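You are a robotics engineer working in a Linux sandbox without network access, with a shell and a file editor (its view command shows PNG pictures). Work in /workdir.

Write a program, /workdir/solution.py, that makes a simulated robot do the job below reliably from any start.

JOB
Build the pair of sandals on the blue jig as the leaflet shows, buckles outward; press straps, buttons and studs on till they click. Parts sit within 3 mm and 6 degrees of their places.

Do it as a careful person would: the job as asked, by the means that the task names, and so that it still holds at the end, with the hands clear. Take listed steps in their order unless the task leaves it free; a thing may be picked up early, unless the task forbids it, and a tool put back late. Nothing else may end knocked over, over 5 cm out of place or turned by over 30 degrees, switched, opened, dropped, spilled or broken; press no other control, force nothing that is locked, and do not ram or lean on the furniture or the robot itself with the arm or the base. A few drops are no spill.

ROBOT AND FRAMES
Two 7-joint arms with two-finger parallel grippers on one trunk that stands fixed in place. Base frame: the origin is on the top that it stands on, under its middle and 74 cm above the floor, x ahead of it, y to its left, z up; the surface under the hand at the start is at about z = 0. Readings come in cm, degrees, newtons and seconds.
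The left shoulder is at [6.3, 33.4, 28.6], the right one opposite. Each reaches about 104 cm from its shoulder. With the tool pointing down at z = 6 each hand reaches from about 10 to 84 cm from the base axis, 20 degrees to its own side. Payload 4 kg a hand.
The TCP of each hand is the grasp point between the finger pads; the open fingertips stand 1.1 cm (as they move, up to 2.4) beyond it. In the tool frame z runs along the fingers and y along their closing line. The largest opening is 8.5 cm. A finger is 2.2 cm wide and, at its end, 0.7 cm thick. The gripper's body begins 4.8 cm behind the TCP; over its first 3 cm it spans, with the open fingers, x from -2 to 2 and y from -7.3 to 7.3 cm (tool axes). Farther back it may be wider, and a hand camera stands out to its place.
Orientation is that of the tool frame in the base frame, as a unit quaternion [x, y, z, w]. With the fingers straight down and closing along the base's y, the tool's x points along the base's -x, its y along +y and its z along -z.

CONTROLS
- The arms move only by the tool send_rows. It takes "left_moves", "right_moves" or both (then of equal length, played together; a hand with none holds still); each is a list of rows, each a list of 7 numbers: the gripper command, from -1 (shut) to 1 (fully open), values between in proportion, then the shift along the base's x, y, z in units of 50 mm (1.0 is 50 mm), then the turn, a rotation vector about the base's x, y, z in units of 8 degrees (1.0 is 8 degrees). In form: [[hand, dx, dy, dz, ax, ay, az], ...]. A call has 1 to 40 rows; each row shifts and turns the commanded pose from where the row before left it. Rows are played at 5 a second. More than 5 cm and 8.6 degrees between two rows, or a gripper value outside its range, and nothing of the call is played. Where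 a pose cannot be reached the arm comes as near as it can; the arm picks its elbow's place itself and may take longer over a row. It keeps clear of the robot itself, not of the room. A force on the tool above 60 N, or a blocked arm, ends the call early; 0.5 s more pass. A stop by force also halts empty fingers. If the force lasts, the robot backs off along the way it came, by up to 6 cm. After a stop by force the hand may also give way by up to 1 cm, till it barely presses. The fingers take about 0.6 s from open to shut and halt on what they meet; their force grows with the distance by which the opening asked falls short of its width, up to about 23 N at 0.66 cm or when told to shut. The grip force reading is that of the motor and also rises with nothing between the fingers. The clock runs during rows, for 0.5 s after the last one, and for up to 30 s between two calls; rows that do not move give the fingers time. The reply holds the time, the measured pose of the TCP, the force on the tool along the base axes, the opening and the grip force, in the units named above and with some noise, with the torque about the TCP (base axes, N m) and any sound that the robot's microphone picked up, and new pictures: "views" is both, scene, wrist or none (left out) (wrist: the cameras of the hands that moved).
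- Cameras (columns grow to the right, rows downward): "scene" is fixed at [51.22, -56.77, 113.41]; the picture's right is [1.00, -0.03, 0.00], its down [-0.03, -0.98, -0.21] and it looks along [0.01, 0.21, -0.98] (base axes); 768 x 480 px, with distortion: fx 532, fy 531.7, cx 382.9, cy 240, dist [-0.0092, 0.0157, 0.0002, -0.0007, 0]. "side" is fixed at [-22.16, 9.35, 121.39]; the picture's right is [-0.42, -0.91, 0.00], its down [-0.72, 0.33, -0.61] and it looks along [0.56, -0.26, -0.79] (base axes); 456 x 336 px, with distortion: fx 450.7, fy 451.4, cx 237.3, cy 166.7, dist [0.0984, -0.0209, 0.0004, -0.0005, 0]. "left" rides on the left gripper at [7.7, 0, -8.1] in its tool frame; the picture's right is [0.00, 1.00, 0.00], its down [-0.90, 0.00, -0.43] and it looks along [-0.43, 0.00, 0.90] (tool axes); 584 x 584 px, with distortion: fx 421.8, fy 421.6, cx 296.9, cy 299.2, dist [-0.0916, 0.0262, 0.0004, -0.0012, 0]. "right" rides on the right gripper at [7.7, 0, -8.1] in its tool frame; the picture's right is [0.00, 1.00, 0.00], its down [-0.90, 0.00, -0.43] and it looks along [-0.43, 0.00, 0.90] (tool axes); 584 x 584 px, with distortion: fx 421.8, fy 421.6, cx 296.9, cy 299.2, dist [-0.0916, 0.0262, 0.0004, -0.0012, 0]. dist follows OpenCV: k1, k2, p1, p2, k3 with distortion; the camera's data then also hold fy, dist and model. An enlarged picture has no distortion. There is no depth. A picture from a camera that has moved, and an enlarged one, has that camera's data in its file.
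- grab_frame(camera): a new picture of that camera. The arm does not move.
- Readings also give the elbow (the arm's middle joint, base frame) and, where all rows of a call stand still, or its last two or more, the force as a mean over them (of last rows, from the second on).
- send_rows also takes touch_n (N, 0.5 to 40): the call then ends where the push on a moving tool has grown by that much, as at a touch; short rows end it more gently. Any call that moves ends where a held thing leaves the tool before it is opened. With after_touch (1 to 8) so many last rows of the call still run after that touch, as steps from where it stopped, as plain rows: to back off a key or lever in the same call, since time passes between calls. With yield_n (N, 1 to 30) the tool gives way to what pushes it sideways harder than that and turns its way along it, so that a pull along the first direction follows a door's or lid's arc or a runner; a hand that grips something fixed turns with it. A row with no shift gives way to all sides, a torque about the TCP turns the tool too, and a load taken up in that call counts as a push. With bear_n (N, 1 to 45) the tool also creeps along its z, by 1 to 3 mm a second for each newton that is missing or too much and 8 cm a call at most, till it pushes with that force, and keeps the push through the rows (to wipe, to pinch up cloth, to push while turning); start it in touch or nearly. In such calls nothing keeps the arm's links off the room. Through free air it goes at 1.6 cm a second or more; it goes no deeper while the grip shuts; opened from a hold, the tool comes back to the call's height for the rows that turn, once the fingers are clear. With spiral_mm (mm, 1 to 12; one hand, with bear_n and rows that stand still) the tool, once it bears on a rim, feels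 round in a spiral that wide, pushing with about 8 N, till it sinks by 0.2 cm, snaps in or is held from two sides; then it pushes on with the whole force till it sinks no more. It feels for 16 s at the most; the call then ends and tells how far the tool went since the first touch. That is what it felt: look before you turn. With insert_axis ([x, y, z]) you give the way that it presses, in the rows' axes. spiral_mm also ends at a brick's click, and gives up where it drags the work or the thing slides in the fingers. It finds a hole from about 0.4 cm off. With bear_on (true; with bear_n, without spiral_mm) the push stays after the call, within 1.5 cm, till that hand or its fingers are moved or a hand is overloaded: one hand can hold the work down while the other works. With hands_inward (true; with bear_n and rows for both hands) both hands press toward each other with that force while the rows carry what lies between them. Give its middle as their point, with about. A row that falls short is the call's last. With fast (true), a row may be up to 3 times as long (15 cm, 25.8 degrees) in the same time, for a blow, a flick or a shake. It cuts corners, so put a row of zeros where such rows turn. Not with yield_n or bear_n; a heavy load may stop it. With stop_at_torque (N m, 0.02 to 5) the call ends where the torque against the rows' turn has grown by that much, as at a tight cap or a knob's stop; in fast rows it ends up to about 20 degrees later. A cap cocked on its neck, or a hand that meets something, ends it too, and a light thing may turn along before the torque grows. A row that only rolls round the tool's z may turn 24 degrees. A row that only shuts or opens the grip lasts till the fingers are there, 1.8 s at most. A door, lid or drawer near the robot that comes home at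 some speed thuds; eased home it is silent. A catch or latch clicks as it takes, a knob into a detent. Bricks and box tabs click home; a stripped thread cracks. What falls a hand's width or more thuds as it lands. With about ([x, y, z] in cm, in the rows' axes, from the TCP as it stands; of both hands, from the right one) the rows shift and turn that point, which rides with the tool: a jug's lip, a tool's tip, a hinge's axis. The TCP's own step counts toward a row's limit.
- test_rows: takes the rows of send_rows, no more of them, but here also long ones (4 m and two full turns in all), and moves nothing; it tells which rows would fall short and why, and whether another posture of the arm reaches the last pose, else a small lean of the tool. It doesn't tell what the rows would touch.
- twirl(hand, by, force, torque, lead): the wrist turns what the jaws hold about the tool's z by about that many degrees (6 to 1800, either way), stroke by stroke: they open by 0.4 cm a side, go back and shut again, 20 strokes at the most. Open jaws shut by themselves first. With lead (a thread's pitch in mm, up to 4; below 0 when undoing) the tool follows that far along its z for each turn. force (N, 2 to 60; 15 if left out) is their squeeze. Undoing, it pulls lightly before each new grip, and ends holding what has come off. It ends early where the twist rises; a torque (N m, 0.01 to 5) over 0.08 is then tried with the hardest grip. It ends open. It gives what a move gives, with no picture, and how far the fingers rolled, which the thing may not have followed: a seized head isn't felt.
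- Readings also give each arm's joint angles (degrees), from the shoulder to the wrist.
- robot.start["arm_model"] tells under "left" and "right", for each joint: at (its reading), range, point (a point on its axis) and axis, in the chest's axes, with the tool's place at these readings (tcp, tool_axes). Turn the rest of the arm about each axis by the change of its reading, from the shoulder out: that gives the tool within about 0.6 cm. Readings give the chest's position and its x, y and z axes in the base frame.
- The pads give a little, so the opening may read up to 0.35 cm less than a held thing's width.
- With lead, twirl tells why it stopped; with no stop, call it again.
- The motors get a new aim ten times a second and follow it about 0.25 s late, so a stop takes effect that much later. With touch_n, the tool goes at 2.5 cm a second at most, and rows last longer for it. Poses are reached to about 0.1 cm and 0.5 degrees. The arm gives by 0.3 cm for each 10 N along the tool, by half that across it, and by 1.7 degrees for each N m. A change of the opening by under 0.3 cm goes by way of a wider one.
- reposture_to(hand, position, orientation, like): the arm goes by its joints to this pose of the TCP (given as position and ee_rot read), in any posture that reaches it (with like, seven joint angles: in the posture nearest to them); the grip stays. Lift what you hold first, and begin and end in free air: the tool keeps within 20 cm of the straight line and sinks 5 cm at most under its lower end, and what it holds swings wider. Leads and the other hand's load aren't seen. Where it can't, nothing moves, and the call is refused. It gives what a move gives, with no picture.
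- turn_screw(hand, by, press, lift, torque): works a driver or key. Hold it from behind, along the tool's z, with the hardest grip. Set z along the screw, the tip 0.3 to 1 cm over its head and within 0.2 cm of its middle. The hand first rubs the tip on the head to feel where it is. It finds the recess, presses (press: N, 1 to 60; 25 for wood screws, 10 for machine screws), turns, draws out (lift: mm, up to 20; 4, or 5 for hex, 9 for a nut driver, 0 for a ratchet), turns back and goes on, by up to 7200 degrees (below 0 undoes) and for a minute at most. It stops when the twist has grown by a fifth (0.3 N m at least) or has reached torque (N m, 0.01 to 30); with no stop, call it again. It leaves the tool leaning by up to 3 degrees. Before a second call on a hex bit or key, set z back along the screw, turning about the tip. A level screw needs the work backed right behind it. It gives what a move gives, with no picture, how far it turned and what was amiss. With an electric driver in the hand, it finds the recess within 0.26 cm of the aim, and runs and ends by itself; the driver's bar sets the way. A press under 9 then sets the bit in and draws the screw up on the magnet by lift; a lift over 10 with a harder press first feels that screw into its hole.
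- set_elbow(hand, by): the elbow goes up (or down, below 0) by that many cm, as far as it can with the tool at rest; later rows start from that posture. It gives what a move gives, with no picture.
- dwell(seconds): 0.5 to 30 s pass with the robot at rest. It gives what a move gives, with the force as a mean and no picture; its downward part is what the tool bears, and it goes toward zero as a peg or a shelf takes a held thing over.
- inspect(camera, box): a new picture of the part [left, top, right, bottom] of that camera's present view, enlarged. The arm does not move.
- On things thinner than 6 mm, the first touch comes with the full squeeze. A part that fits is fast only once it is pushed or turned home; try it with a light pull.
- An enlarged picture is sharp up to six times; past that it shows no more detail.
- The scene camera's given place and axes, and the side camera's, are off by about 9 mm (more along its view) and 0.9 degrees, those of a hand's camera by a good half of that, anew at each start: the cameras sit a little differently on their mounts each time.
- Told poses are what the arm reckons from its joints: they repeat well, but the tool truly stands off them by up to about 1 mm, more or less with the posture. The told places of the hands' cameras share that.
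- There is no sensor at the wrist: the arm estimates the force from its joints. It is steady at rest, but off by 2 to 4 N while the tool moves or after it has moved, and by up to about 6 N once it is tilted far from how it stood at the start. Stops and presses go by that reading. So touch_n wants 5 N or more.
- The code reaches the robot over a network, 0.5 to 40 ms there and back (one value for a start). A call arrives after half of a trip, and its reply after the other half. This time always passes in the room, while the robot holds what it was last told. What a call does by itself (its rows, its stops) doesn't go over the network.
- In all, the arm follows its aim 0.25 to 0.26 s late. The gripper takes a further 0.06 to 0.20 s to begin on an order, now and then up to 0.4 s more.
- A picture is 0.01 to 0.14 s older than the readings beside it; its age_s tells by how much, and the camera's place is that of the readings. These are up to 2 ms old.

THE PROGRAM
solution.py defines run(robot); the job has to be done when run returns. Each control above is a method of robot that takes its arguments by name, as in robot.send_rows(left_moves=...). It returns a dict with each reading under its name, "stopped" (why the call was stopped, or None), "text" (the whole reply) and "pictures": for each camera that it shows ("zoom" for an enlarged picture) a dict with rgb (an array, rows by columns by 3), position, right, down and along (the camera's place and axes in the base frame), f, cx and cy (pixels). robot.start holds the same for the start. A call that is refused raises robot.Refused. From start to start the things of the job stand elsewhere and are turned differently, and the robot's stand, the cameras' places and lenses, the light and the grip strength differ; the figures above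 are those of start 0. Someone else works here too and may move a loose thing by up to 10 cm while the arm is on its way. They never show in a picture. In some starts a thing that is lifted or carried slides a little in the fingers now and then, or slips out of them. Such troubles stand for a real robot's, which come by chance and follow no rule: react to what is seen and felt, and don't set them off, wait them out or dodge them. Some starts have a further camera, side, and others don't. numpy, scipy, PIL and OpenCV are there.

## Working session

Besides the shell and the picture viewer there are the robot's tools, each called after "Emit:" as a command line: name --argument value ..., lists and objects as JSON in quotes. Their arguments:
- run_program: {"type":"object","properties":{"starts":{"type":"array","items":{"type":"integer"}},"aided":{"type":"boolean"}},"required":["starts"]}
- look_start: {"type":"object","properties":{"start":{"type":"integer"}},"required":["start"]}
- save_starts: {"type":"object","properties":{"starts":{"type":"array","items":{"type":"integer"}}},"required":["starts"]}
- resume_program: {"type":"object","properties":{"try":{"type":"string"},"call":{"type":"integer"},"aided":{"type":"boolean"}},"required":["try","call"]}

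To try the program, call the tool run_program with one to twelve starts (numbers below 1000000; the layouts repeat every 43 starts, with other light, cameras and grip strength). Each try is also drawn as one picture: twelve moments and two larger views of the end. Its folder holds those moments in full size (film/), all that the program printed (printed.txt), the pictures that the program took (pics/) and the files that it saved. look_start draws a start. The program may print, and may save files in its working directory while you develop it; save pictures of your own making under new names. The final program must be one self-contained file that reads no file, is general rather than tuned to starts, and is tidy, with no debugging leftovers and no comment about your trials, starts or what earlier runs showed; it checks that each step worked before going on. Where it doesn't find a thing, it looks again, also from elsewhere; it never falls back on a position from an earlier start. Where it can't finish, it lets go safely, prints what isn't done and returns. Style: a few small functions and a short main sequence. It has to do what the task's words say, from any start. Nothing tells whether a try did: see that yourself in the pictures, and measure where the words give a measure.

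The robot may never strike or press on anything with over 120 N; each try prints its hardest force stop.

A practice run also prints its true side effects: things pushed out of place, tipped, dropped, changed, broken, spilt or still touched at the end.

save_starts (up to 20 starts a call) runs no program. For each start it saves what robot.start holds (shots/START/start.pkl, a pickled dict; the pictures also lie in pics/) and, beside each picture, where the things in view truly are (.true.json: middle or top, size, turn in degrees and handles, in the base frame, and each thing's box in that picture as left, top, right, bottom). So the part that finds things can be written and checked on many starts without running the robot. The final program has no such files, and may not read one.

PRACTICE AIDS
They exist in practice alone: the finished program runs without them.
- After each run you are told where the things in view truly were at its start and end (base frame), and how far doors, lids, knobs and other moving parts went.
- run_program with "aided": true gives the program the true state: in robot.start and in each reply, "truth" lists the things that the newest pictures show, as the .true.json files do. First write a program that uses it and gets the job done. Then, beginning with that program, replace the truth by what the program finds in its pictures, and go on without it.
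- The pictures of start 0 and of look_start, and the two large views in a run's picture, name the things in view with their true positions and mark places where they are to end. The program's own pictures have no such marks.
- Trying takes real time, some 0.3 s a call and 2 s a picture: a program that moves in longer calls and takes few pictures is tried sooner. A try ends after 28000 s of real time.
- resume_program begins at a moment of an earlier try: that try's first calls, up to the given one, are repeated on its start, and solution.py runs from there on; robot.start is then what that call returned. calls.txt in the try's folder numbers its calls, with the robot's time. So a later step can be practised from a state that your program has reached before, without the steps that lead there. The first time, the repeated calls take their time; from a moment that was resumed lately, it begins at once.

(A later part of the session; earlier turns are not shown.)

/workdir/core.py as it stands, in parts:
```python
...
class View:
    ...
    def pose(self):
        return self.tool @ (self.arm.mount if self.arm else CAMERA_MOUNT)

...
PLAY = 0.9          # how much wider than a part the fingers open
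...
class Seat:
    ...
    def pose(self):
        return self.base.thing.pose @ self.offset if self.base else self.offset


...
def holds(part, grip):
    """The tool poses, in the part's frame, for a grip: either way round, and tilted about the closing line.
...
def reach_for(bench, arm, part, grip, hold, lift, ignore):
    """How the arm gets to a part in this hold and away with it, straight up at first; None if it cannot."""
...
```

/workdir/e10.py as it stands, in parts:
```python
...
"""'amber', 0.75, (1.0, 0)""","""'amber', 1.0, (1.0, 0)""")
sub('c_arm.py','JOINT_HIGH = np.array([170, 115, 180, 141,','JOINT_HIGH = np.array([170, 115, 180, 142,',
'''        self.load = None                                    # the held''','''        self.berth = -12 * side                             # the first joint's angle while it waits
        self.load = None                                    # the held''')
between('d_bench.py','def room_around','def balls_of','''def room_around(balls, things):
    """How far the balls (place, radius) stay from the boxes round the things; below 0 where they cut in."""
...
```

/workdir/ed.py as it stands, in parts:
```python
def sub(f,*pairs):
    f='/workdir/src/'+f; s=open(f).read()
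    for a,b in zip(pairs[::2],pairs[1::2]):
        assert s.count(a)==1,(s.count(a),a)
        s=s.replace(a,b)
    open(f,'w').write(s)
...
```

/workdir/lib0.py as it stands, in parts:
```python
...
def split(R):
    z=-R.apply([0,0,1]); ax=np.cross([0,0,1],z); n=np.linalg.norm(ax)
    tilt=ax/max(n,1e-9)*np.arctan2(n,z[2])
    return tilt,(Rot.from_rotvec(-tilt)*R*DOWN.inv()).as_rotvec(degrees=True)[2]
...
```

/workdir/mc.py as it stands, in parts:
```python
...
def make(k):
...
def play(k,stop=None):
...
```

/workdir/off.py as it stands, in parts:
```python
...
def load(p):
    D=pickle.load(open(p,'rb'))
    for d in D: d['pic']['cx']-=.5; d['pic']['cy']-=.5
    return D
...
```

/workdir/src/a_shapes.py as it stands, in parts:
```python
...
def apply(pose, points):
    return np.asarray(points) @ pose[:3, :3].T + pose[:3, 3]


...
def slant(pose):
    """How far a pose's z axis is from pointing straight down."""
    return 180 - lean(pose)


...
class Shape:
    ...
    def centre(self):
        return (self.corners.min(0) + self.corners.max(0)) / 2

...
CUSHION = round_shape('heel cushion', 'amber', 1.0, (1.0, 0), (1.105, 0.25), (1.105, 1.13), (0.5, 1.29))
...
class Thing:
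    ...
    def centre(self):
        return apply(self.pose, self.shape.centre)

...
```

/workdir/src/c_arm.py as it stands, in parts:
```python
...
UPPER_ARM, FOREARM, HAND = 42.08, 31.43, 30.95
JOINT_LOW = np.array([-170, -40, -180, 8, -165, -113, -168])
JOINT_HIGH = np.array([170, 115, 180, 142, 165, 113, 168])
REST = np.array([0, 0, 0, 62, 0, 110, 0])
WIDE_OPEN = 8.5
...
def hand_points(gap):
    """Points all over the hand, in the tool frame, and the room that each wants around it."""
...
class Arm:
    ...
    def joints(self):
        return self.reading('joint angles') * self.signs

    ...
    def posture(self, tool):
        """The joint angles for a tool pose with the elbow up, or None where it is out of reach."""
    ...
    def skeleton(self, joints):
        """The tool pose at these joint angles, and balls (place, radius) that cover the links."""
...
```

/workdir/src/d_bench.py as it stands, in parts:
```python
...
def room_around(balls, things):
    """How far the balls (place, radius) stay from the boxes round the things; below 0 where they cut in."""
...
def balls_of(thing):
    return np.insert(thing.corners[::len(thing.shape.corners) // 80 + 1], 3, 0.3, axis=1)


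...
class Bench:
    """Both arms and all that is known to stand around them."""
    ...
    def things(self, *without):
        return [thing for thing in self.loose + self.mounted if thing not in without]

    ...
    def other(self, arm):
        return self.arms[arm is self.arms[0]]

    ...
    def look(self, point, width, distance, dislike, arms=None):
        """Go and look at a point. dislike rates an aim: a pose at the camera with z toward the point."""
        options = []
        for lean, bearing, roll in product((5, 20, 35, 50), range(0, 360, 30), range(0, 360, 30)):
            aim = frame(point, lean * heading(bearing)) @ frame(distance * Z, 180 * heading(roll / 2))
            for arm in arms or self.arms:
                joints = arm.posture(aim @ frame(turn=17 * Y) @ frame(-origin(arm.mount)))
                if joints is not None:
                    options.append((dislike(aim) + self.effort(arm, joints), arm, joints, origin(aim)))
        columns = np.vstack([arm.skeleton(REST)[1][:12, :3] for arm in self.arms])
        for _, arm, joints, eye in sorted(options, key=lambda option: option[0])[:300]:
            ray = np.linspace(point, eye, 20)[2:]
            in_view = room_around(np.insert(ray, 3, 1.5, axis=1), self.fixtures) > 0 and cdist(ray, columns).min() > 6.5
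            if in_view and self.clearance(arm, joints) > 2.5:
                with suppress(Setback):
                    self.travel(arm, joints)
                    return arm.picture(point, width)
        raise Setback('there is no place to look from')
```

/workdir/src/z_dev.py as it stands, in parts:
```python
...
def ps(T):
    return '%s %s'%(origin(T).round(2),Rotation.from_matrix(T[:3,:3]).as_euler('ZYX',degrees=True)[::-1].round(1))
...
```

```bash
cd /workdir && cat > why.py <<'EOF'
from mc import *
def parts_of(b,arm,q,gap=WIDE_OPEN,load=None,ignore=()):
    tool,links=arm.skeleton(q); hand=hand_points(round(gap,1)); hand=np.c_[apply(tool,hand[:,:3]),hand[:,3]]
    if load: hand=np.vstack([hand,balls_of(Thing(load.shape,tool@load.pose))])
    balls=np.vstack([hand,links[12:]]); o=b.other(arm); idle=o.skeleton(o.parked)[1]
    r=[(room_around(hand,[t]),'h-'+t.shape.name) for t in b.fixtures]+[(room_around(links[12:],[t]),'l-'+t.shape.name) for t in b.fixtures]+[(room_around(balls+[0,0,.3,0],[t]),t.shape.name) for t in b.things(*ignore)]
    r+=[((cdist(balls[:,:3],idle[:,:3])-idle[:,3]-balls[:,3:]).min(),'idle'),(cdist(hand[:,:3],links[:12,:3]).min()-5.5,'self'),(balls[balls[:,3]>.5,2].min()-.8,'table')]
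    return '%.1f %s'%min(r)
def why(b,part):
    print(part.shape.name,ps(part.pose)); out=[]
    for arm in b.arms:
      for grip in part.shape.grips:
        for hold in holds(part,grip):
            low=part.pose@hold; q=arm.posture(low)
            if q is not None: out.append('%s g%d t%d %s%s'%(arm.name[0],grip.angle,slant(low)+.5,parts_of(b,arm,q,grip.width+PLAY,ignore=[part]),' OK' if reach_for(b,arm,part,grip,hold,1.8,[part]) else ''))
    out.sort(key=lambda s:-float(s.split()[3])); print('  ',len(out),'; '.join(out[:8]))
_r=Bench.route
def route(b,arm,goal):
    try: return _r(b,arm,goal)
    except Setback:
        print('ROUTE',arm.name,arm.joints.round(),parts_of(b,arm,arm.joints,arm.gap,arm.load),goal.round(),parts_of(b,arm,goal,arm.gap,arm.load),[a.berth for a in b.arms]); print('   ',[parts_of(b,arm,q,arm.gap,arm.load) for q in np.linspace(arm.joints,goal,8)]); raise
Bench.route=route
_l=Bench.look
def look(b,point,width,distance,dislike,arms=None):
    try: return _l(b,point,width,distance,dislike,arms)
    except Setback: print('LOOK',point,width,distance,[a.name for a in arms or []]); raise
Bench.look=look
if __name__=='__main__':
    for a in sys.argv[1:]:
        if ':' in a: k,n=a.split(':'); why(*play(int(k),n)[:2])
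        else: play(int(a))
EOF
python3 why.py 6 23 27 28 29 '28:green button' 2>&1 | cut -c1-250
```

```text
ROUTE right [ -12.   30.    0.  120.  -15.   74. -147.] 7.5 self [-150.   12.    0.  130.   16.   67. -127.] 3.1 h-wall [np.float64(-12.0), np.float64(12.0)]
    ['7.5 self', '1.4 l-wall', '-6.9 l-wall', '-11.6 l-wall', '-12.2 l-wall', '-9.1 l-wall', '-2.7 l-wall', '3.1 h-wall']
ROUTE right [ -12.   30.    0.  120.  -15.   74. -147.] 7.5 self [-170.   34.    0.  122.   17.   73. -149.] 5.9 self [np.float64(-12.0), np.float64(12.0)]
    ['7.5 self', '-0.7 l-wall', '-10.8 l-wall', '-16.1 l-wall', '-15.8 l-wall', '-10.1 l-wall', '0.3 l-wall', '5.9 self']
ROUTE right [ -12.   30.    0.  120.  -15.   74. -147.] 7.5 self [-154.   18.    0.  127.   16.   69. -165.] 5.0 h-wall [np.float64(-12.0), np.float64(12.0)]
    ['7.5 self', '0.9 l-wall', '-8.0 l-wall', '-13.0 l-wall', '-13.6 l-wall', '-10.1 l-wall', '-3.0 l-wall', '5.0 h-wall']
ROUTE right [ -12.   30.    0.  120.  -15.   74. -147.] 7.5 self [-131.   -1.    0.  134.   13.   64. -138.] 3.0 self [np.float64(-12.0), np.float64(12.0)]
    ['7.5 self', '3.2 l-wall', '-3.8 l-wall', '-7.8 l-wall', '-8.8 l-wall', '-6.8 l-wall', '-2.6 l-wall', '3.0 self']
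ROUTE right [ -12.   30.    0.  120.  -15.   74. -147.] 7.5 self [-153.   15.    0.  129.   16.   67.   17.] 5.0 h-wall [np.float64(-12.0), np.float64(12.0)]
    ['7.5 self', '1.1 l-wall', '-7.4 l-wall', '-12.2 l-wall', '-12.7 l-wall', '-9.2 l-wall', '-2.4 l-wall', '5.0 h-wall']
ROUTE right [ -12.   30.    0.  120.  -15.   74. -147.] 7.5 self [-136.   -1.    0.  134.   14.   64. -144.] 2.7 self [np.float64(-12.0), np.float64(12.0)]
    ['7.5 self', '2.8 l-wall', '-4.4 l-wall', '-8.3 l-wall', '-8.9 l-wall', '-6.5 l-wall', '-1.7 l-wall', '2.7 self']
ROUTE right [ -12.   30.    0.  120.  -15.   74. -147.] 7.5 self [-151.   10.    0.  131.   15.   66.  105.] 5.5 self [np.float64(-12.0), np.float64(12.0)]
    ['7.5 self', '1.4 l-wall', '-6.7 l-wall', '-11.1 l-wall', '-11.4 l-wall', '-7.9 l-wall', '-1.5 l-wall', '5.5 self']
ROUTE right [ -12.   30.    0.  120.  -15.   74. -147.] 7.5 self [-167.   15.    0.  132.   17.   66.  -25.] 6.1 self [np.float64(-12.0), np.float64(12.0)]
    ['7.5 self', '0.2 l-wall', '-8.5 l-wall', '-12.5 l-wall', '-11.4 l-wall', '-5.8 l-wall', '1.6 h-wall', '6.1 self']
ROUTE right [-151.   32.    0.  119.   19.   76.   12.] 1.7 l-wall [16. 48.  0. 82. 54. 68. 56.] 9.0 h-leaflet [np.float64(-12.0), np.float64(12.0)]
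    ['1.7 l-wall', '-12.1 l-wall', '-20.1 l-wall', '-19.9 l-wall', '-19.8 l-wall', '-6.7 l-wall', '6.2 h-leaflet', '9.0 h-leaflet']
ROUTE right [-153.   15.    0.  129.   16.   67.   17.] 5.0 h-wall [ -27.   12.    0.  128.  -14.   68. -104.] 6.6 h-wall [np.float64(-12.0), np.float64(12.0)]
    ['5.0 h-wall', '-0.8 l-wall', '-6.1 l-wall', '-8.9 l-wall', '-8.9 l-wall', '-6.0 l-wall', '-0.6 l-wall', '6.6 h-wall']
ROUTE right [-153.   15.    0.  129.   16.   67.   17.] 5.0 h-wall [-38.  -2.   0. 134. -12.  63. -31.] 3.6 self [np.float64(-12.0), np.float64(12.0)]
    ['5.0 h-wall', '0.5 l-wall', '-3.6 l-wall', '-5.5 l-wall', '-5.1 l-wall', '-2.7 l-wall', '1.4 l-wall', '3.6 self']
ROUTE right [-153.   15.    0.  129.   16.   67.   17.] 5.0 h-wall [-28.   0.   0. 134. -14.  64. -78.] 2.5 self [np.float64(-12.0), np.float64(12.0)]
    ['5.0 h-wall', '-0.1 l-wall', '-4.4 l-wall', '-6.2 l-wall', '-5.3 l-wall', '-2.1 l-wall', '2.2 self', '2.5 self']
ROUTE right [-153.   15.    0.  129.   16.   67.   17.] 5.0 h-wall [ -20.   23.    0.  122.  -14.   72. -126.] 6.5 h-wall [np.float64(-12.0), np.float64(12.0)]
    ['5.0 h-wall', '-1.6 l-wall', '-7.8 l-wall', '-11.2 l-wall', '-11.3 l-wall', '-7.9 l-wall', '-1.2 l-wall', '6.5 h-wall']
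ROUTE right [-153.   15.    0.  129.   16.   67.   17.] 5.0 h-wall [ -9.  36.   0. 117. -16.  76. 149.] 5.7 right middle strap [np.float64(-12.0), np.float64(12.0)]
    ['5.0 h-wall', '-2.8 l-wall', '-10.1 l-wall', '-13.9 l-wall', '-13.3 l-wall', '-8.2 l-wall', '1.1 l-wall', '5.7 right middle strap']
ROUTE right [-153.   15.    0.  129.   16.   67.   17.] 5.0 h-wall [-28.  15.   0. 126. -14.  69. 129.] 3.1 h-wall [np.float64(-12.0), np.float64(12.0)]
    ['5.0 h-wall', '-0.9 l-wall', '-6.5 l-wall', '-9.6 l-wall', '-9.8 l-wall', '-7.2 l-wall', '-1.8 l-wall', '3.1 h-wall']
ROUTE right [-153.   15.    0.  129.   16.   67.   17.] 5.0 h-wall [ -2.  29.   0. 124. -17.  71. 125.] 5.8 self [np.float64(-12.0), np.float64(12.0)]
    ['5.0 h-wall', '-2.6 l-wall', '-9.1 l-wall', '-11.6 l-wall', '-9.8 l-wall', '-3.5 l-wall', '3.8 h-wall', '5.8 self']
ROUTE right [-153.   15.    0.  129.   16.   67.   17.] 5.0 h-wall [  1.  18.   0. 132. -18.  67.  98.] 3.6 self [np.float64(-12.0), np.float64(12.0)]
    ['5.0 h-wall', '-2.1 l-wall', '-7.6 l-wall', '-9.0 l-wall', '-6.2 l-wall', '0.4 l-wall', '3.0 self', '3.6 self']
ROUTE right [-153.   15.    0.  129.   16.   67.   17.] 5.0 h-wall [ -12.   30.    0.  120.  -15.   74. -147.] 7.5 self [np.float64(-12.0), np.float64(12.0)]
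    ['5.0 h-wall', '-2.4 l-wall', '-9.2 l-wall', '-12.7 l-wall', '-12.2 l-wall', '-7.4 l-wall', '1.1 l-wall', '7.5 self']
ROUTE right [-153.   15.    0.  129.   16.   67.   17.] 5.0 h-wall [-23.   4.   0. 133. -16.  65. 104.] 3.1 self [np.float64(-12.0), np.float64(12.0)]
    ['5.0 h-wall', '-0.5 l-wall', '-5.2 l-wall', '-7.0 l-wall', '-6.0 l-wall', '-2.3 l-wall', '1.6 h-wall', '3.1 self']
ROUTE right [-12.  16.   0. 129. -16.  68. 147.] 4.6 self [-151.   32.    0.  119.   19.   76.   12.] 1.4 h-wall [np.float64(-12.0), np.float64(12.0)]
    ['4.6 self', '3.1 h-wall', '-5.2 l-wall', '-11.5 l-wall', '-14.3 l-wall', '-13.0 l-wall', '-7.5 l-wall', '1.4 h-wall']
ROUTE right [ -9.  36.   0. 117. -16.  76. 149.] 5.7 right middle strap [-151.   10.    0.  131.   15.   66.  105.] 5.5 self [np.float64(-12.0), np.float64(12.0)]
    ['5.7 right middle strap', '1.4 l-wall', '-7.5 l-wall', '-12.3 l-wall', '-12.6 l-wall', '-8.8 l-wall', '-1.9 l-wall', '5.5 self']
ROUTE right [ -9.  36.   0. 117. -16.  76. 149.] 5.7 right middle strap [-158.   20.    0.  127.   16.   69.  126.] 5.6 self [np.float64(-12.0), np.float64(12.0)]
    ['5.7 right middle strap', '0.6 l-wall', '-9.2 l-wall', '-14.6 l-wall', '-15.0 l-wall', '-10.6 l-wall', '-2.5 l-wall', '5.6 self']
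ROUTE right [ -9.  36.   0. 117. -16.  76. 149.] 5.7 right middle strap [-139.    7.    0.  130.   14.   66.  150.] 2.6 l-wall [np.float64(-12.0), np.float64(12.0)]
    ['5.7 right middle strap', '2.4 l-wall', '-6.1 l-wall', '-11.1 l-wall', '-12.2 l-wall', '-9.9 l-wall', '-4.6 l-wall', '2.6 l-wall']
6 38s righeestr the right arm has no free ,the right arm has no free ,R:r t30 c793+167,16s; rigmidstr R:r t30 c237+165
LOOK [  6.5 -31.5   0. ] 60 50 []
23 30s KNOW there is no place to look from; rigmidstr R:r t0 c7+12
ROUTE right [-131.    8.    0.  131.   22.   56.   92.] 4.4 h-wall [-56.  15.   0. 133. -23.  46. -36.] 2.1 h-wall [np.float64(-12.0), np.float64(-40.0)]
    ['4.4 h-wall', '3.6 l-wall', '1.3 l-wall', '-0.1 l-wall', '-0.6 l-wall', '-0.7 h-wall', '0.1 h-wall', '2.1 h-wall']
ROUTE right [-40.   5.   0. 134. -24.  53.   5.] 5.4 h-wall [-116.   16.    0.  132.   21.   47.   35.] 0.9 h-wall [np.float64(-12.0), np.float64(-40.0)]
    ['5.4 h-wall', '3.8 h-wall', '2.0 h-wall', '1.2 h-wall', '0.0 l-wall', '-0.7 h-wall', '-0.4 h-wall', '0.9 h-wall']
ROUTE right [-131.    8.    0.  131.   22.   56.   92.] 4.4 h-wall [-74.  13.   0. 132. -10.  43. 146.] 0.2 l-wall [np.float64(-12.0), np.float64(-40.0)]
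    ['4.4 h-wall', '3.7 h-wall', '2.3 l-wall', '0.8 l-wall', '-0.2 l-wall', '-0.6 l-wall', '-0.5 l-wall', '0.2 l-wall']
ROUTE right [-48.  18.   0. 125. -10.  66.  74.] 2.9 l-wall [-133.   18.    0.  125.    9.   66.   97.] 3.3 l-wall [np.float64(-12.0), np.float64(-40.0)]
    ['2.9 l-wall', '-1.0 l-wall', '-3.7 l-wall', '-5.1 l-wall', '-5.0 l-wall', '-3.5 l-wall', '-0.7 l-wall', '3.3 l-wall']
27 27s rigsol R:r t10 c83+64; grebut the right arm has no free ,the right arm has no free ,the right arm has no free ,r t10 c798+72
ROUTE right [ 12.   0.   0.  62.   0. 110.  -5.] 14.3 l-wall [ 158.   32.    0.  125.   15.   72. -151.] 3.7 self [np.float64(-12.0), np.float64(12.0)]
    ['14.3 l-wall', '15.3 l-wall', '14.9 h-camera pole', '2.5 h-camera pole', '-5.3 l-camera pole', '-0.3 l-camera pole', '9.0 self', '3.7 self']
ROUTE left [-122.   68.    0.   40.   53.   80. -106.] 2.9 l-camera pole [ -12.    0.    0.   62.    0.  110. -106.] 20.7 self [np.float64(-12.0), np.float64(12.0)]
    ['2.9 l-camera pole', '-6.3 idle', '-9.2 idle', '5.0 idle', '4.6 idle', '18.5 idle', '23.0 l-camera pole', '20.7 self']
ROUTE left [-122.   68.    0.   40.   53.   80. -106.] 2.9 l-camera pole [-66.  72.   0.  22. -43.  88. -11.] 2.6 idle [np.float64(-12.0), np.float64(12.0)]
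    ['2.9 l-camera pole', '-1.6 l-camera pole', '-6.0 l-camera pole', '-7.4 l-camera pole', '-9.6 idle', '-5.0 idle', '-1.7 idle', '2.6 idle']
ROUTE left [-122.   68.    0.   40.   53.   80. -106.] 2.9 l-camera pole [-62.  75.   0.  25. -52.  88.  25.] 3.3 idle [np.float64(-12.0), np.float64(12.0)]
    ['2.9 l-camera pole', '-1.9 l-camera pole', '-6.6 l-camera pole', '-6.5 l-camera pole', '-10.3 idle', '-4.7 idle', '-1.6 idle', '3.3 idle']
ROUTE right [ -28.    6.    0.  135.  -14.   67. -104.] 2.7 h-wall [-161.   22.    0.  125.   14.   72.   12.] 2.4 h-wall [np.float64(-12.0), np.float64(12.0)]
    ['2.7 h-wall', '-4.4 l-wall', '-10.0 l-wall', '-13.2 l-wall', '-13.4 l-wall', '-10.2 l-wall', '-3.7 l-wall', '2.4 h-wall']
ROUTE right [  12.    0.    0.   62.    0.  110. -104.] 14.3 l-wall [-165.   37.    0.  118.   14.   73.    8.] 2.7 h-wall [np.float64(-12.0), np.float64(12.0)]
    ['14.3 l-wall', '5.4 h-wall', '-10.5 l-wall', '-20.0 l-wall', '-20.5 l-wall', '-20.8 l-wall', '-11.0 l-wall', '2.7 h-wall']
ROUTE right [ -10.   26.    0.  129.  -15.   70. -145.] 3.5 self [ 158.   32.    0.  125.   15.   72. -151.] 3.7 self [np.float64(-12.0), np.float64(12.0)]
    ['3.5 self', '3.3 self', '3.5 self', '3.2 self', '0.3 l-camera pole', '-4.0 l-camera pole', '2.6 self', '3.7 self']
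ROUTE left [ -12.    0.    0.   62.    0.  110. -106.] 20.7 self [-122.   68.    0.   40.   53.   80. -106.] 2.9 l-camera pole [np.float64(-12.0), np.float64(12.0)]
    ['20.7 self', '23.0 l-camera pole', '18.5 idle', '4.6 idle', '5.0 idle', '-9.2 idle', '-6.3 idle', '2.9 l-camera pole']
ROUTE right [  12.    0.    0.   62.    0.  110. -145.] 14.3 l-wall [-168.   -2.    0.  136.   14.   65.  -23.] 4.4 self [np.float64(-12.0), np.float64(12.0)]
    ['14.3 l-wall', '6.0 h-wall', '-5.8 h-wall', '-13.4 l-wall', '-14.8 l-wall', '-12.4 h-wall', '-4.8 h-wall', '4.4 self']
ROUTE right [  12.    0.    0.   62.    0.  110. -145.] 14.3 l-wall [-158.    1.    0.  132.   11.   66.   73.] 2.6 self [np.float64(-12.0), np.float64(12.0)]
    ['14.3 l-wall', '7.0 h-wall', '-5.2 h-wall', '-13.3 l-wall', '-16.2 l-wall', '-14.3 h-wall', '-4.2 h-wall', '2.6 self']
ROUTE right [146.  34.   0. 127.  15.  70. -98.] 3.5 self [-161.   22.    0.  125.   14.   72.   12.] 2.4 h-wall [np.float64(-12.0), np.float64(12.0)]
    ['3.5 self', '-7.9 l-camera pole', '5.0 h-camera pole', '7.5 right middle strap', '-2.7 l-wall', '-17.5 l-wall', '-14.1 l-wall', '2.4 h-wall']
ROUTE right [146.  34.   0. 127.  15.  70. -98.] 3.5 self [ 73.  48.   0.  59. -23.  71. -42.] 6.3 l-camera pole [np.float64(-12.0), np.float64(12.0)]
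    ['3.5 self', '8.3 self', '1.6 h-camera pole', '-1.1 h-camera pole', '-6.3 l-camera pole', '-4.4 l-camera pole', '-2.4 idle', '6.3 l-camera pole']
28 33s rigtoestr the left arm has no free w,the right arm has no free ,the right arm has no free ,the right arm has no free ,FAIL,14s; grebut neither hand can bring the,FAIL [  8. -44.]
LOOK [  7.5 -33.    0. ] 60 50 []
ROUTE right [ 35.  25.   0. 125.  22.  66. -95.] 9.5 self [ 129.   24.    0.  113.  -10.   71. -100.] 3.0 h-camera pole [-12, 12]
    ['9.5 self', '7.4 h-camera pole', '3.2 h-camera pole', '0.6 h-camera pole', '-2.2 h-camera pole', '-7.4 l-camera pole', '-1.5 h-camera pole', '3.0 h-camera pole']
ROUTE right [ 35.  25.   0. 125.  22.  66. -95.] 9.5 self [129.  14.   0. 122. -11.  63. -71.] 3.1 h-camera pole [-12, 12]
    ['9.5 self', '7.4 h-camera pole', '3.8 h-camera pole', '0.7 h-camera pole', '-1.5 h-camera pole', '-6.8 l-camera pole', '-0.6 l-camera pole', '3.1 h-camera pole']
ROUTE right [ 35.  25.   0. 125.  22.  66. -95.] 9.5 self [ 134.   34.    0.  106.  -12.   78. -125.] 4.0 h-camera pole [-12, 12]
    ['9.5 self', '7.3 h-camera pole', '2.6 h-camera pole', '-0.5 h-camera pole', '-2.8 h-camera pole', '-6.3 l-camera pole', '-1.4 h-camera pole', '4.0 h-camera pole']
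ROUTE right [119.  17.   0. 130. -11.  52. -17.] 1.6 l-camera pole [ 13.  27.   0. 111.  -1.  61.  -1.] 2.7 left toe strap [-12, 12]
    ['1.6 l-camera pole', '-5.1 l-camera pole', '-1.4 l-camera pole', '6.3 h-camera pole', '10.5 left heel strap', '6.8 left middle strap', '3.4 left toe strap', '2.7 left toe strap']
29 48s KNOW there is no place to look from; rigmidstr R:r t10 c59+59,12s; rigtoestr R:r t10 c102+53; yelbut the right arm has no free 
ROUTE right [ 55.   9.   0. 129.  13.  62.  74.] 7.2 self [137.   8.   0. 130. -15.  61.  24.] 5.6 h-camera pole [np.float64(-12.0), np.float64(12.0)]
    ['7.2 self', '6.6 self', '4.3 l-camera pole', '-0.8 l-camera pole', '-1.8 l-camera pole', '0.3 l-camera pole', '1.3 h-camera pole', '5.6 h-camera pole']
ROUTE right [ 55.   9.   0. 129.  13.  62.  74.] 7.2 self [148.  16.   0. 127. -17.  64.  65.] 5.8 h-camera pole [np.float64(-12.0), np.float64(12.0)]
    ['7.2 self', '6.6 h-camera pole', '2.6 l-camera pole', '-3.5 l-camera pole', '-3.0 l-camera pole', '0.9 h-camera pole', '2.7 h-camera pole', '5.8 h-camera pole']
ROUTE right [ 55.   9.   0. 129.  13.  62.  74.] 7.2 self [149.  37.   0. 111. -16.  77. 124.] 4.8 h-camera pole [np.float64(-12.0), np.float64(12.0)]
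    ['7.2 self', '6.3 h-camera pole', '1.5 h-camera pole', '-5.1 l-camera pole', '-4.3 l-camera pole', '-2.0 h-camera pole', '1.5 h-camera pole', '4.8 h-camera pole']
ROUTE right [ 55.   9.   0. 129.  13.  62.  74.] 7.2 self [122.   8.   0. 127.  -9.  61. -22.] 3.3 h-camera pole [np.float64(-12.0), np.float64(12.0)]
    ['7.2 self', '6.9 self', '5.0 h-camera pole', '1.7 l-camera pole', '-2.1 l-camera pole', '-2.3 l-camera pole', '-1.1 h-camera pole', '3.3 h-camera pole']
ROUTE right [ 55.   9.   0. 129.  13.  62.  74.] 7.2 self [152.  27.   0. 120. -17.  70.  98.] 6.5 h-camera pole [np.float64(-12.0), np.float64(12.0)]
    ['7.2 self', '6.3 h-camera pole', '2.0 l-camera pole', '-5.5 l-camera pole', '-3.7 l-camera pole', '-0.6 h-camera pole', '2.2 h-camera pole', '6.5 h-camera pole']
ROUTE right [ 158.   32.    0.  125.   15.   72. -151.] 3.7 self [-165.   37.    0.  118.   14.   73.    8.] 2.7 h-wall [np.float64(-12.0), np.float64(12.0)]
    ['3.7 self', '-2.9 l-camera pole', '2.9 h-camera pole', '5.0 right heel strap', '-2.7 l-wall', '-20.8 l-wall', '-17.8 l-wall', '2.7 h-wall']
ROUTE right [ 158.   32.    0.  125.   15.   72. -151.] 3.7 self [ -10.   26.    0.  129.  -15.   70. -145.] 3.5 self [np.float64(-12.0), np.float64(12.0)]
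    ['3.7 self', '2.6 self', '-4.0 l-camera pole', '0.3 l-camera pole', '3.2 self', '3.5 self', '3.3 self', '3.5 self']
< truncated lines 108-153 >
...]
    ['2.6 self', '-4.0 l-wall', '-14.3 h-wall', '-17.1 l-wall', '-15.8 h-wall', '-3.2 h-wall', '4.3 h-leaflet', '7.1 left toe strap']
ROUTE right [-158.    1.    0.  132.   11.   66.   73.] 2.6 self [ 34.  34.   0. 102.  60.  38. -38.] 11.2 left toe strap [np.float64(-12.0), np.float64(12.0)]
    ['2.6 self', '-7.1 h-wall', '-14.8 h-wall', '-17.7 l-wall', '-13.2 l-wall', '-0.4 l-wall', '9.4 h-leaflet', '11.2 left toe strap']
ROUTE right [-158.    1.    0.  132.   11.   66.   73.] 2.6 self [36. 47.  0. 66. 32. 67. -3.] 10.9 h-leaflet [np.float64(-12.0), np.float64(12.0)]
    ['2.6 self', '-7.7 h-wall', '-19.2 l-wall', '-20.8 l-wall', '-20.0 l-wall', '-4.0 l-wall', '4.3 h-leaflet', '10.9 h-leaflet']
ROUTE right [-158.    1.    0.  132.   11.   66.   73.] 2.6 self [  22.   56.    0.   72.   55.   73. -125.] 6.4 h-leaflet [np.float64(-12.0), np.float64(12.0)]
    ['2.6 self', '-7.6 h-wall', '-18.9 l-wall', '-19.9 l-wall', '-20.6 l-wall', '-12.0 l-wall', '1.5 h-leaflet', '6.4 h-leaflet']
ROUTE right [-158.    1.    0.  132.   11.   66.   73.] 2.6 self [41. 33.  0. 94. 37. 38. 19.] 11.1 left toe strap [np.float64(-12.0), np.float64(12.0)]
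    ['2.6 self', '-6.8 h-wall', '-15.3 h-wall', '-18.4 l-wall', '-13.3 h-wall', '2.1 l-wall', '9.5 h-leaflet', '11.1 left toe strap']
ROUTE right [-158.    1.    0.  132.   11.   66.   73.] 2.6 self [41. 50.  0. 53. 22. 76. 38.] 11.6 h-leaflet [np.float64(-12.0), np.float64(12.0)]
    ['2.6 self', '-8.0 h-wall', '-21.0 l-wall', '-19.2 l-wall', '-20.3 l-wall', '-1.6 l-wall', '4.0 h-wall', '11.6 h-leaflet']
ROUTE right [-158.    1.    0.  132.   11.   66.   73.] 2.6 self [ 41.  59.   0.  35.  21.  91. 128.] 11.3 h-leaflet [np.float64(-12.0), np.float64(12.0)]
    ['2.6 self', '-9.0 l-wall', '-20.0 l-wall', '-19.8 l-wall', '-20.3 l-wall', '-2.9 l-wall', '1.6 l-wall', '11.3 h-leaflet']
ROUTE right [-158.    1.    0.  132.   11.   66.   73.] 2.6 self [ 42.  43.   0.  69.  23.  63. 150.] 14.1 h-leaflet [np.float64(-12.0), np.float64(12.0)]
    ['2.6 self', '-7.3 h-wall', '-18.8 l-wall', '-19.9 l-wall', '-17.1 l-wall', '0.3 l-wall', '5.8 h-leaflet', '14.1 h-leaflet']
ROUTE right [-158.    1.    0.  132.   11.   66.   73.] 2.6 self [ 44.  29.   0. 127. -46. -25.  68.] 6.3 left toe strap [np.float64(-12.0), np.float64(12.0)]
    ['2.6 self', '-4.2 l-wall', '-13.1 h-wall', '-15.8 h-wall', '-15.7 h-wall', '-0.7 h-wall', '7.9 h-leaflet', '6.3 left toe strap']
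ROUTE right [-158.    1.    0.  132.   11.   66.   73.] 2.6 self [44. 47.  0. 59. 18. 71. 98.] 15.4 h-leaflet [np.float64(-12.0), np.float64(12.0)]
    ['2.6 self', '-7.7 l-wall', '-20.2 l-wall', '-20.6 l-wall', '-18.2 l-wall', '0.7 l-wall', '4.7 h-leaflet', '15.4 h-leaflet']
ROUTE right [-158.    1.    0.  132.   11.   66.   73.] 2.6 self [44. 64.  0. 23. 17. 98. 76.] 11.2 h-leaflet [np.float64(-12.0), np.float64(12.0)]
    ['2.6 self', '-9.7 l-wall', '-20.6 l-wall', '-19.8 l-wall', '-20.9 l-wall', '-1.6 l-wall', '0.1 l-wall', '11.2 h-leaflet']
ROUTE right [-158.    1.    0.  132.   11.   66.   73.] 2.6 self [44. 38.  0. 79. 22. 52. 65.] 13.8 left toe strap [np.float64(-12.0), np.float64(12.0)]
    ['2.6 self', '-6.9 h-wall', '-17.4 l-wall', '-21.0 l-wall', '-15.3 h-wall', '2.5 l-wall', '7.2 h-leaflet', '13.8 left toe strap']
ROUTE right [-158.    1.    0.  132.   11.   66.   73.] 2.6 self [ 41.  32.   0. 132. -40. -37.  -9.] 6.0 left middle strap [np.float64(-12.0), np.float64(12.0)]
    ['2.6 self', '-4.0 l-wall', '-13.8 h-wall', '-15.8 h-wall', '-15.7 h-wall', '1.0 h-wall', '6.6 h-leaflet', '6.0 left middle strap']
ROUTE right [-158.    1.    0.  132.   11.   66.   73.] 2.6 self [ 12.   0.   0.  62.   0. 110.  73.] 14.3 l-wall [np.float64(-12.0), np.float64(12.0)]
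    ['2.6 self', '-4.1 l-wall', '-12.6 l-wall', '-16.2 l-wall', '-15.3 h-wall', '-8.5 h-wall', '2.9 h-wall', '14.3 l-wall']
ROUTE right [-158.    1.    0.  132.   11.   66.   73.] 2.6 self [ 48.  37.   0.  78.  15.  53. 130.] 16.7 left toe strap [np.float64(-12.0), np.float64(12.0)]
    ['2.6 self', '-6.8 h-wall', '-17.6 l-wall', '-20.8 l-wall', '-13.3 l-wall', '4.0 h-wall', '7.1 h-leaflet', '16.7 left toe strap']
ROUTE right [-158.    1.    0.  132.   11.   66.   73.] 2.6 self [ 53.  31.   0.  91.   8.  37. 110.] 14.0 left toe strap [np.float64(-12.0), np.float64(12.0)]
    ['2.6 self', '-6.2 l-wall', '-15.8 l-wall', '-17.6 l-wall', '-11.8 h-wall', '5.4 h-wall', '8.6 h-leaflet', '14.0 left toe strap']
ROUTE right [-158.    1.    0.  132.   11.   66.   73.] 2.6 self [ 12.   0.   0.  62.   0. 110.  73.] 14.3 l-wall [np.float64(-12.0), np.float64(12.0)]
    ['2.6 self', '-4.1 l-wall', '-12.6 l-wall', '-16.2 l-wall', '-15.3 h-wall', '-8.5 h-wall', '2.9 h-wall', '14.3 l-wall']
ROUTE right [-158.    1.    0.  132.   11.   66.   73.] 2.6 self [ 12.   0.   0.  62.   0. 110.  73.] 14.3 l-wall [np.float64(-12.0), np.float64(12.0)]
    ['2.6 self', '-4.1 l-wall', '-12.6 l-wall', '-16.2 l-wall', '-15.3 h-wall', '-8.5 h-wall', '2.9 h-wall', '14.3 l-wall']
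ROUTE right [-158.    1.    0.  132.   11.   66.   73.] 2.6 self [ 12.   0.   0.  62.   0. 110.  73.] 14.3 l-wall [np.float64(-12.0), np.float64(12.0)]
    ['2.6 self', '-4.1 l-wall', '-12.6 l-wall', '-16.2 l-wall', '-15.3 h-wall', '-8.5 h-wall', '2.9 h-wall', '14.3 l-wall']
ROUTE right [-158.    1.    0.  132.   11.   66.   73.] 2.6 self [ 55.  26.   0. 106.   7.  18.  84.] 10.4 left toe strap [np.float64(-12.0), np.float64(12.0)]
    ['2.6 self', '-5.7 h-wall', '-14.0 h-wall', '-15.7 h-wall', '-10.9 h-wall', '6.0 h-wall', '9.9 h-leaflet', '10.4 left toe strap']
ROUTE right [-158.    1.    0.  132.   11.   66.   73.] 2.6 self [  56.   26.    0.  106.    8.   18. -105.] 10.6 left toe strap [np.float64(-12.0), np.float64(12.0)]
    ['2.6 self', '-5.9 h-wall', '-15.4 h-wall', '-15.8 h-wall', '-8.4 h-wall', '9.9 h-wall', '9.9 h-leaflet', '10.6 left toe strap']
ROUTE right [-158.    1.    0.  132.   11.   66.   73.] 2.6 self [  31.   48.    0.   70.   41.   67. -107.] 10.5 h-leaflet [np.float64(-12.0), np.float64(12.0)]
    ['2.6 self', '-7.7 h-wall', '-18.8 l-wall', '-20.7 l-wall', '-20.9 l-wall', '-6.5 l-wall', '3.6 h-leaflet', '10.5 h-leaflet']
ROUTE right [-158.    1.    0.  132.   11.   66.   73.] 2.6 self [ 12.   0.   0.  62.   0. 110.  73.] 14.3 l-wall [np.float64(-12.0), np.float64(12.0)]
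    ['2.6 self', '-4.1 l-wall', '-12.6 l-wall', '-16.2 l-wall', '-15.3 h-wall', '-8.5 h-wall', '2.9 h-wall', '14.3 l-wall']
ROUTE right [-158.    1.    0.  132.   11.   66.   73.] 2.6 self [ 33.  60.   0.  43.  35.  87. -91.] 6.4 l-wall [np.float64(-12.0), np.float64(12.0)]
    ['2.6 self', '-8.8 h-wall', '-19.9 l-wall', '-19.7 l-wall', '-19.9 l-wall', '-8.5 l-wall', '0.6 h-leaflet', '6.4 l-wall']
ROUTE right [-158.    1.    0.  132.   11.   66.   73.] 2.6 self [ 33.  40.   0.  86.  45.  52. -84.] 12.2 h-leaflet [np.float64(-12.0), np.float64(12.0)]
    ['2.6 self', '-7.2 h-wall', '-16.4 l-wall', '-21.0 l-wall', '-16.8 l-wall', '-3.0 l-wall', '5.9 h-leaflet', '12.2 h-leaflet']
ROUTE right [-158.    1.    0.  132.   11.   66.   73.] 2.6 self [  33.   39.    0.   88.   46.   50. -118.] 11.4 left toe strap [np.float64(-12.0), np.float64(12.0)]
    ['2.6 self', '-7.1 h-wall', '-16.2 l-wall', '-20.7 l-wall', '-16.3 l-wall', '-2.6 l-wall', '6.2 h-leaflet', '11.4 left toe strap']
ROUTE right [-158.    1.    0.  132.   11.   66.   73.] 2.6 self [  59.   31.    0.   92.   -4.   36. -121.] 13.0 l-camera pole [np.float64(-12.0), np.float64(12.0)]
    ['2.6 self', '-6.4 l-wall', '-15.8 l-wall', '-16.9 l-wall', '-9.3 h-wall', '10.1 h-wall', '9.6 h-leaflet', '13.0 l-camera pole']
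ROUTE right [-158.    1.    0.  132.   11.   66.   73.] 2.6 self [ 34.  48.   0.  65.  34.  69. -66.] 10.4 h-leaflet [np.float64(-12.0), np.float64(12.0)]
    ['2.6 self', '-7.8 h-wall', '-19.4 l-wall', '-20.4 l-wall', '-20.7 l-wall', '-4.9 l-wall', '3.9 h-leaflet', '10.4 h-leaflet']
ROUTE right [-158.    1.    0.  132.   11.   66.   73.] 2.6 self [ 12.   0.   0.  62.   0. 110.  73.] 14.3 l-wall [np.float64(-12.0), np.float64(12.0)]
    ['2.6 self', '-4.1 l-wall', '-12.6 l-wall', '-16.2 l-wall', '-15.3 h-wall', '-8.5 h-wall', '2.9 h-wall', '14.3 l-wall']
ROUTE right [-158.    1.    0.  132.   11.   66.   73.] 2.6 self [ 36.  32.   0. 103.  57.  35. -99.] 12.4 left toe strap [np.float64(-12.0), np.float64(12.0)]
    ['2.6 self', '-7.1 h-wall', '-15.5 h-wall', '-17.3 l-wall', '-12.3 l-wall', '0.8 l-wall', '8.0 h-leaflet', '12.4 left toe strap']
ROUTE right [-158.    1.    0.  132.   11.   66.   73.] 2.6 self [ 12.   0.   0.  62.   0. 110.  73.] 14.3 l-wall [np.float64(-12.0), np.float64(12.0)]
    ['2.6 self', '-4.1 l-wall', '-12.6 l-wall', '-16.2 l-wall', '-15.3 h-wall', '-8.5 h-wall', '2.9 h-wall', '14.3 l-wall']
ROUTE right [-158.    1.    0.  132.   11.   66.   73.] 2.6 self [ 12.   0.   0.  62.   0. 110.  73.] 14.3 l-wall [np.float64(-12.0), np.float64(12.0)]
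    ['2.6 self', '-4.1 l-wall', '-12.6 l-wall', '-16.2 l-wall', '-15.3 h-wall', '-8.5 h-wall', '2.9 h-wall', '14.3 l-wall']
ROUTE right [-158.    1.    0.  132.   11.   66.   73.] 2.6 self [ 12.   0.   0.  62.   0. 110.  73.] 14.3 l-wall [np.float64(-12.0), np.float64(12.0)]
    ['2.6 self', '-4.1 l-wall', '-12.6 l-wall', '-16.2 l-wall', '-15.3 h-wall', '-8.5 h-wall', '2.9 h-wall', '14.3 l-wall']
ROUTE right [-158.    1.    0.  132.   11.   66.   73.] 2.6 self [ 12.   0.   0.  62.   0. 110.  73.] 14.3 l-wall [np.float64(-12.0), np.float64(12.0)]
    ['2.6 self', '-4.1 l-wall', '-12.6 l-wall', '-16.2 l-wall', '-15.3 h-wall', '-8.5 h-wall', '2.9 h-wall', '14.3 l-wall']
ROUTE right [-158.    1.    0.  132.   11.   66.   73.] 2.6 self [  26.   39.    0.  116.   94.   45. -147.] 6.9 left toe strap [np.float64(-12.0), np.float64(12.0)]
    ['2.6 self', '-7.1 h-wall', '-15.1 h-wall', '-16.4 l-wall', '-13.0 l-wall', '-2.6 l-wall', '8.1 h-leaflet', '6.9 left toe strap']
ROUTE right [-158.    1.    0.  132.   11.   66.   73.] 2.6 self [ 12.   0.   0.  62.   0. 110.  73.] 14.3 l-wall [np.float64(-12.0), np.float64(12.0)]
    ['2.6 self', '-4.1 l-wall', '-12.6 l-wall', '-16.2 l-wall', '-15.3 h-wall', '-8.5 h-wall', '2.9 h-wall', '14.3 l-wall']
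ROUTE right [-158.    1.    0.  132.   11.   66.   73.] 2.6 self [ 39.  58.   0.  39.  26.  88. -50.] 10.3 h-leaflet [np.float64(-12.0), np.float64(12.0)]
    ['2.6 self', '-8.9 h-wall', '-20.0 l-wall', '-20.0 l-wall', '-20.7 l-wall', '-4.5 l-wall', '0.5 h-wall', '10.3 h-leaflet']
ROUTE right [-158.    1.    0.  132.   11.   66.   73.] 2.6 self [ 12.   0.   0.  62.   0. 110.  73.] 14.3 l-wall [np.float64(-12.0), np.float64(12.0)]
    ['2.6 self', '-4.1 l-wall', '-12.6 l-wall', '-16.2 l-wall', '-15.3 h-wall', '-8.5 h-wall', '2.9 h-wall', '14.3 l-wall']
ROUTE right [-158.    1.    0.  132.   11.   66.   73.] 2.6 self [ 39.  33.   0.  95.  42.  39. -49.] 14.4 yellow button [np.float64(-12.0), np.float64(12.0)]
    ['2.6 self', '-7.0 h-wall', '-15.6 h-wall', '-18.4 l-wall', '-13.1 h-wall', '1.4 l-wall', '8.3 h-leaflet', '14.4 yellow button']
ROUTE right [-158.    1.    0.  132.   11.   66.   73.] 2.6 self [ 40.  41.   0.  75.  29.  58. -32.] 13.6 h-leaflet [np.float64(-12.0), np.float64(12.0)]
    ['2.6 self', '-7.4 h-wall', '-18.0 l-wall', '-19.8 l-wall', '-16.8 l-wall', '-0.5 l-wall', '6.8 h-leaflet', '13.6 h-leaflet']
ROUTE right [-158.    1.    0.  132.   11.   66.   73.] 2.6 self [ 65.  28.   0. 129.  26. -24. -58.] 8.1 left middle strap [np.float64(-12.0), np.float64(12.0)]
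    ['2.6 self', '-6.6 h-wall', '-15.0 h-wall', '-15.4 h-wall', '-6.6 h-wall', '9.7 large flower', '8.2 left toe strap', '8.1 left middle strap']
ROUTE right [-158.    1.    0.  132.   11.   66.   73.] 2.6 self [  65.   36.    0.   80.  -13.   50. -138.] 10.3 l-camera pole [np.float64(-12.0), np.float64(12.0)]
    ['2.6 self', '-7.4 l-wall', '-17.7 l-wall', '-18.5 l-wall', '-10.1 h-wall', '9.8 h-leaflet', '9.7 h-leaflet', '10.3 l-camera pole']
ROUTE right [-158.    1.    0.  132.   11.   66.   73.] 2.6 self [  41.   32.    0.   98.   43.   35. -114.] 11.0 left toe strap [np.float64(-12.0), np.float64(12.0)]
    ['2.6 self', '-6.9 h-wall', '-15.8 h-wall', '-17.7 l-wall', '-11.9 l-wall', '2.4 l-wall', '8.2 h-leaflet', '11.0 left toe strap']
ROUTE right [-158.    1.    0.  132.   11.   66.   73.] 2.6 self [ 12.   0.   0.  62.   0. 110.  73.] 14.3 l-wall [np.float64(-12.0), np.float64(12.0)]
    ['2.6 self', '-4.1 l-wall', '-12.6 l-wall', '-16.2 l-wall', '-15.3 h-wall', '-8.5 h-wall', '2.9 h-wall', '14.3 l-wall']
ROUTE right [-158.    1.    0.  132.   11.   66.   73.] 2.6 self [  32.   58.    0.   46.   35.   85. -125.] 7.0 l-wall [np.float64(-12.0), np.float64(12.0)]
    ['2.6 self', '-8.5 h-wall', '-19.9 l-wall', '-20.2 l-wall', '-19.9 l-wall', '-8.3 l-wall', '1.1 h-leaflet', '7.0 l-wall']
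ROUTE right [-158.    1.    0.  132.   11.   66.   73.] 2.6 self [ 12.   0.   0.  62.   0. 110.  73.] 14.3 l-wall [np.float64(-12.0), np.float64(12.0)]
    ['2.6 self', '-4.1 l-wall', '-12.6 l-wall', '-16.2 l-wall', '-15.3 h-wall', '-8.5 h-wall', '2.9 h-wall', '14.3 l-wall']
ROUTE right [-158.    1.    0.  132.   11.   66.   73.] 2.6 self [ 12.   0.   0.  62.   0. 110.  73.] 14.3 l-wall [np.float64(-12.0), np.float64(12.0)]
    ['2.6 self', '-4.1 l-wall', '-12.6 l-wall', '-16.2 l-wall', '-15.3 h-wall', '-8.5 h-wall', '2.9 h-wall', '14.3 l-wall']
ROUTE right [-158.    1.    0.  132.   11.   66.   73.] 2.6 self [ 12.   0.   0.  62.   0. 110.  73.] 14.3 l-wall [np.float64(-12.0), np.float64(12.0)]
    ['2.6 self', '-4.1 l-wall', '-12.6 l-wall', '-16.2 l-wall', '-15.3 h-wall', '-8.5 h-wall', '2.9 h-wall', '14.3 l-wall']
ROUTE right [-158.    1.    0.  132.   11.   66.   73.] 2.6 self [ 12.   0.   0.  62.   0. 110.  73.] 14.3 l-wall [np.float64(-12.0), np.float64(12.0)]
    ['2.6 self', '-4.1 l-wall', '-12.6 l-wall', '-16.2 l-wall', '-15.3 h-wall', '-8.5 h-wall', '2.9 h-wall', '14.3 l-wall']
ROUTE right [-158.    1.    0.  132.   11.   66.   73.] 2.6 self [ 44.  51.   0.  51.  19.  77. -18.] 13.6 h-leaflet [np.float64(-12.0), np.float64(12.0)]
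    ['2.6 self', '-8.2 h-wall', '-20.7 l-wall', '-19.2 l-wall', '-19.6 l-wall', '0.1 l-wall', '3.2 h-wall', '13.6 h-leaflet']
ROUTE right [-158.    1.    0.  132.   11.   66.   73.] 2.6 self [ 12.   0.   0.  62.   0. 110.  73.] 14.3 l-wall [np.float64(-12.0), np.float64(12.0)]
    ['2.6 self', '-4.1 l-wall', '-12.6 l-wall', '-16.2 l-wall', '-15.3 h-wall', '-8.5 h-wall', '2.9 h-wall', '14.3 l-wall']
ROUTE right [-158.    1.    0.  132.   11.   66.   73.] 2.6 self [ 69.  36.   0.  82. -21.  48. -71.] 8.6 l-camera pole [np.float64(-12.0), np.float64(12.0)]
    ['2.6 self', '-7.5 l-wall', '-17.5 l-wall', '-17.7 l-wall', '-9.9 h-wall', '11.1 h-wall', '9.3 h-leaflet', '8.6 l-camera pole']
green button [  8.38 -44.09   0.  ] [ 0.   0.  -3.1]
   149 r g105 t49 -0.4 table; l g120 t58 -0.7 idle; r g90 t49 -0.8 l-wall; r g90 t40 -0.9 l-wall; l g120 t49 -1.0 idle; l g120 t49 -1.0 idle; l g120 t30 -1.1 idle; l g120 t40 -1.1 idle
```

```bash
cd /workdir && python3 - <<'EOF'
from ed import *
sub('c_arm.py','JOINT_LOW = np.array([-170,','JOINT_LOW = np.array([-105,','JOINT_HIGH = np.array([170,','JOINT_HIGH = np.array([105,')
sub('d_bench.py','ray = np.linspace(point, eye, 20)[2:]','ray = np.linspace(point, eye, 20)[2 if width < 40 else 14:]')
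EOF
sh build.sh; (timeout 570 python3 mc.py 0 30 > a.txt 2>&1 & timeout 570 python3 mc.py 60 90 > b.txt 2>&1; wait); cat a.txt b.txt | cut -c1-230
```

```text
9 58s rigmidstr R:r t0 c7+5,33s
28 22s rigtoestr neither hand can bring the,FAIL [  3. -45.]; grebut neither hand can bring the,FAIL [  8. -44.]
83 69s righeestr R:l t0 c101+16,40s
86 30s heecus neither hand can bring the,FAIL [ 55. -41.]
```

```bash
cd /workdir && sed -i 's/^Bench.route=route/if "R" in sys.argv: Bench.route=route; sys.argv.remove("R")/' why.py && python3 why.py '28:right toe strap' '86:heel cushion' 2>&1 | tail -4 | cut -c1-330; python3 -c "
from why import *
b,p,s=play(28,'right toe strap'); I=inv(b.jig.pose); print(apply(I,[p.centre,b.arms[1].shoulder]))
b=make(86)
for p in b.loose:
    if p.shape is CUSHION and p.centre[0]>50: why(b,p); print([(t.shape.name,apply(inv(t.pose),p.centre)) for t in b.loose if norm(t.centre-p.centre)<12])
" | cut -c1-400; grep -h "fix" runs/010_start28/printed.txt | head -3; grep -ih wall runs/010_start28/*.txt | head -5 | cut -c1-200
```

```text
right toe strap [  2.7  -44.54   0.  ] [ 0.  0. 88.]
   97 l g20 t40 -2.0 idle; l g20 t40 -2.0 idle; l g20 t49 -2.1 idle; l g20 t58 -2.1 idle; l g20 t49 -2.1 idle; l g20 t58 -2.1 idle; r g0 t58 -2.1 l-wall; l g40 t30 -3.9 idle
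heel cushion [32.3 44.6  0. ] [   0.    0. -161.]
   276 l g105 t10 3.7 left middle strap OK; l g120 t10 3.7 left middle strap OK; l g120 t10 3.7 left middle strap OK; l g120 t20 3.4 left middle strap OK; l g105 t20 3.3 left middle strap OK; l g105 t30 3.3 left middle strap OK; l g120 t30 3.3 left middle strap OK; l g105 t1 3.2 left middle strap OK
[[ 36.07 -28.33   3.1 ]
 [ 24.66 -24.63  28.57]]
heel cushion [ 55.1 -41.4   0. ] [ 0.   0.  23.9]
   336 r g165 t1 -0.6 h-wall; r g0 t0 -0.7 h-wall; r g0 t1 -0.7 right middle strap; r g0 t10 -0.8 right middle strap; r g15 t0 -0.9 h-wall; r g15 t1 -0.9 right middle strap; r g150 t1 -0.9 right middle strap; r g165 t0 -0.9 right middle strap
[('heel cushion', array([-0.  ,  0.  ,  0.65])), ('right middle strap', array([-0.99, -3.22,  0.65]))]
```

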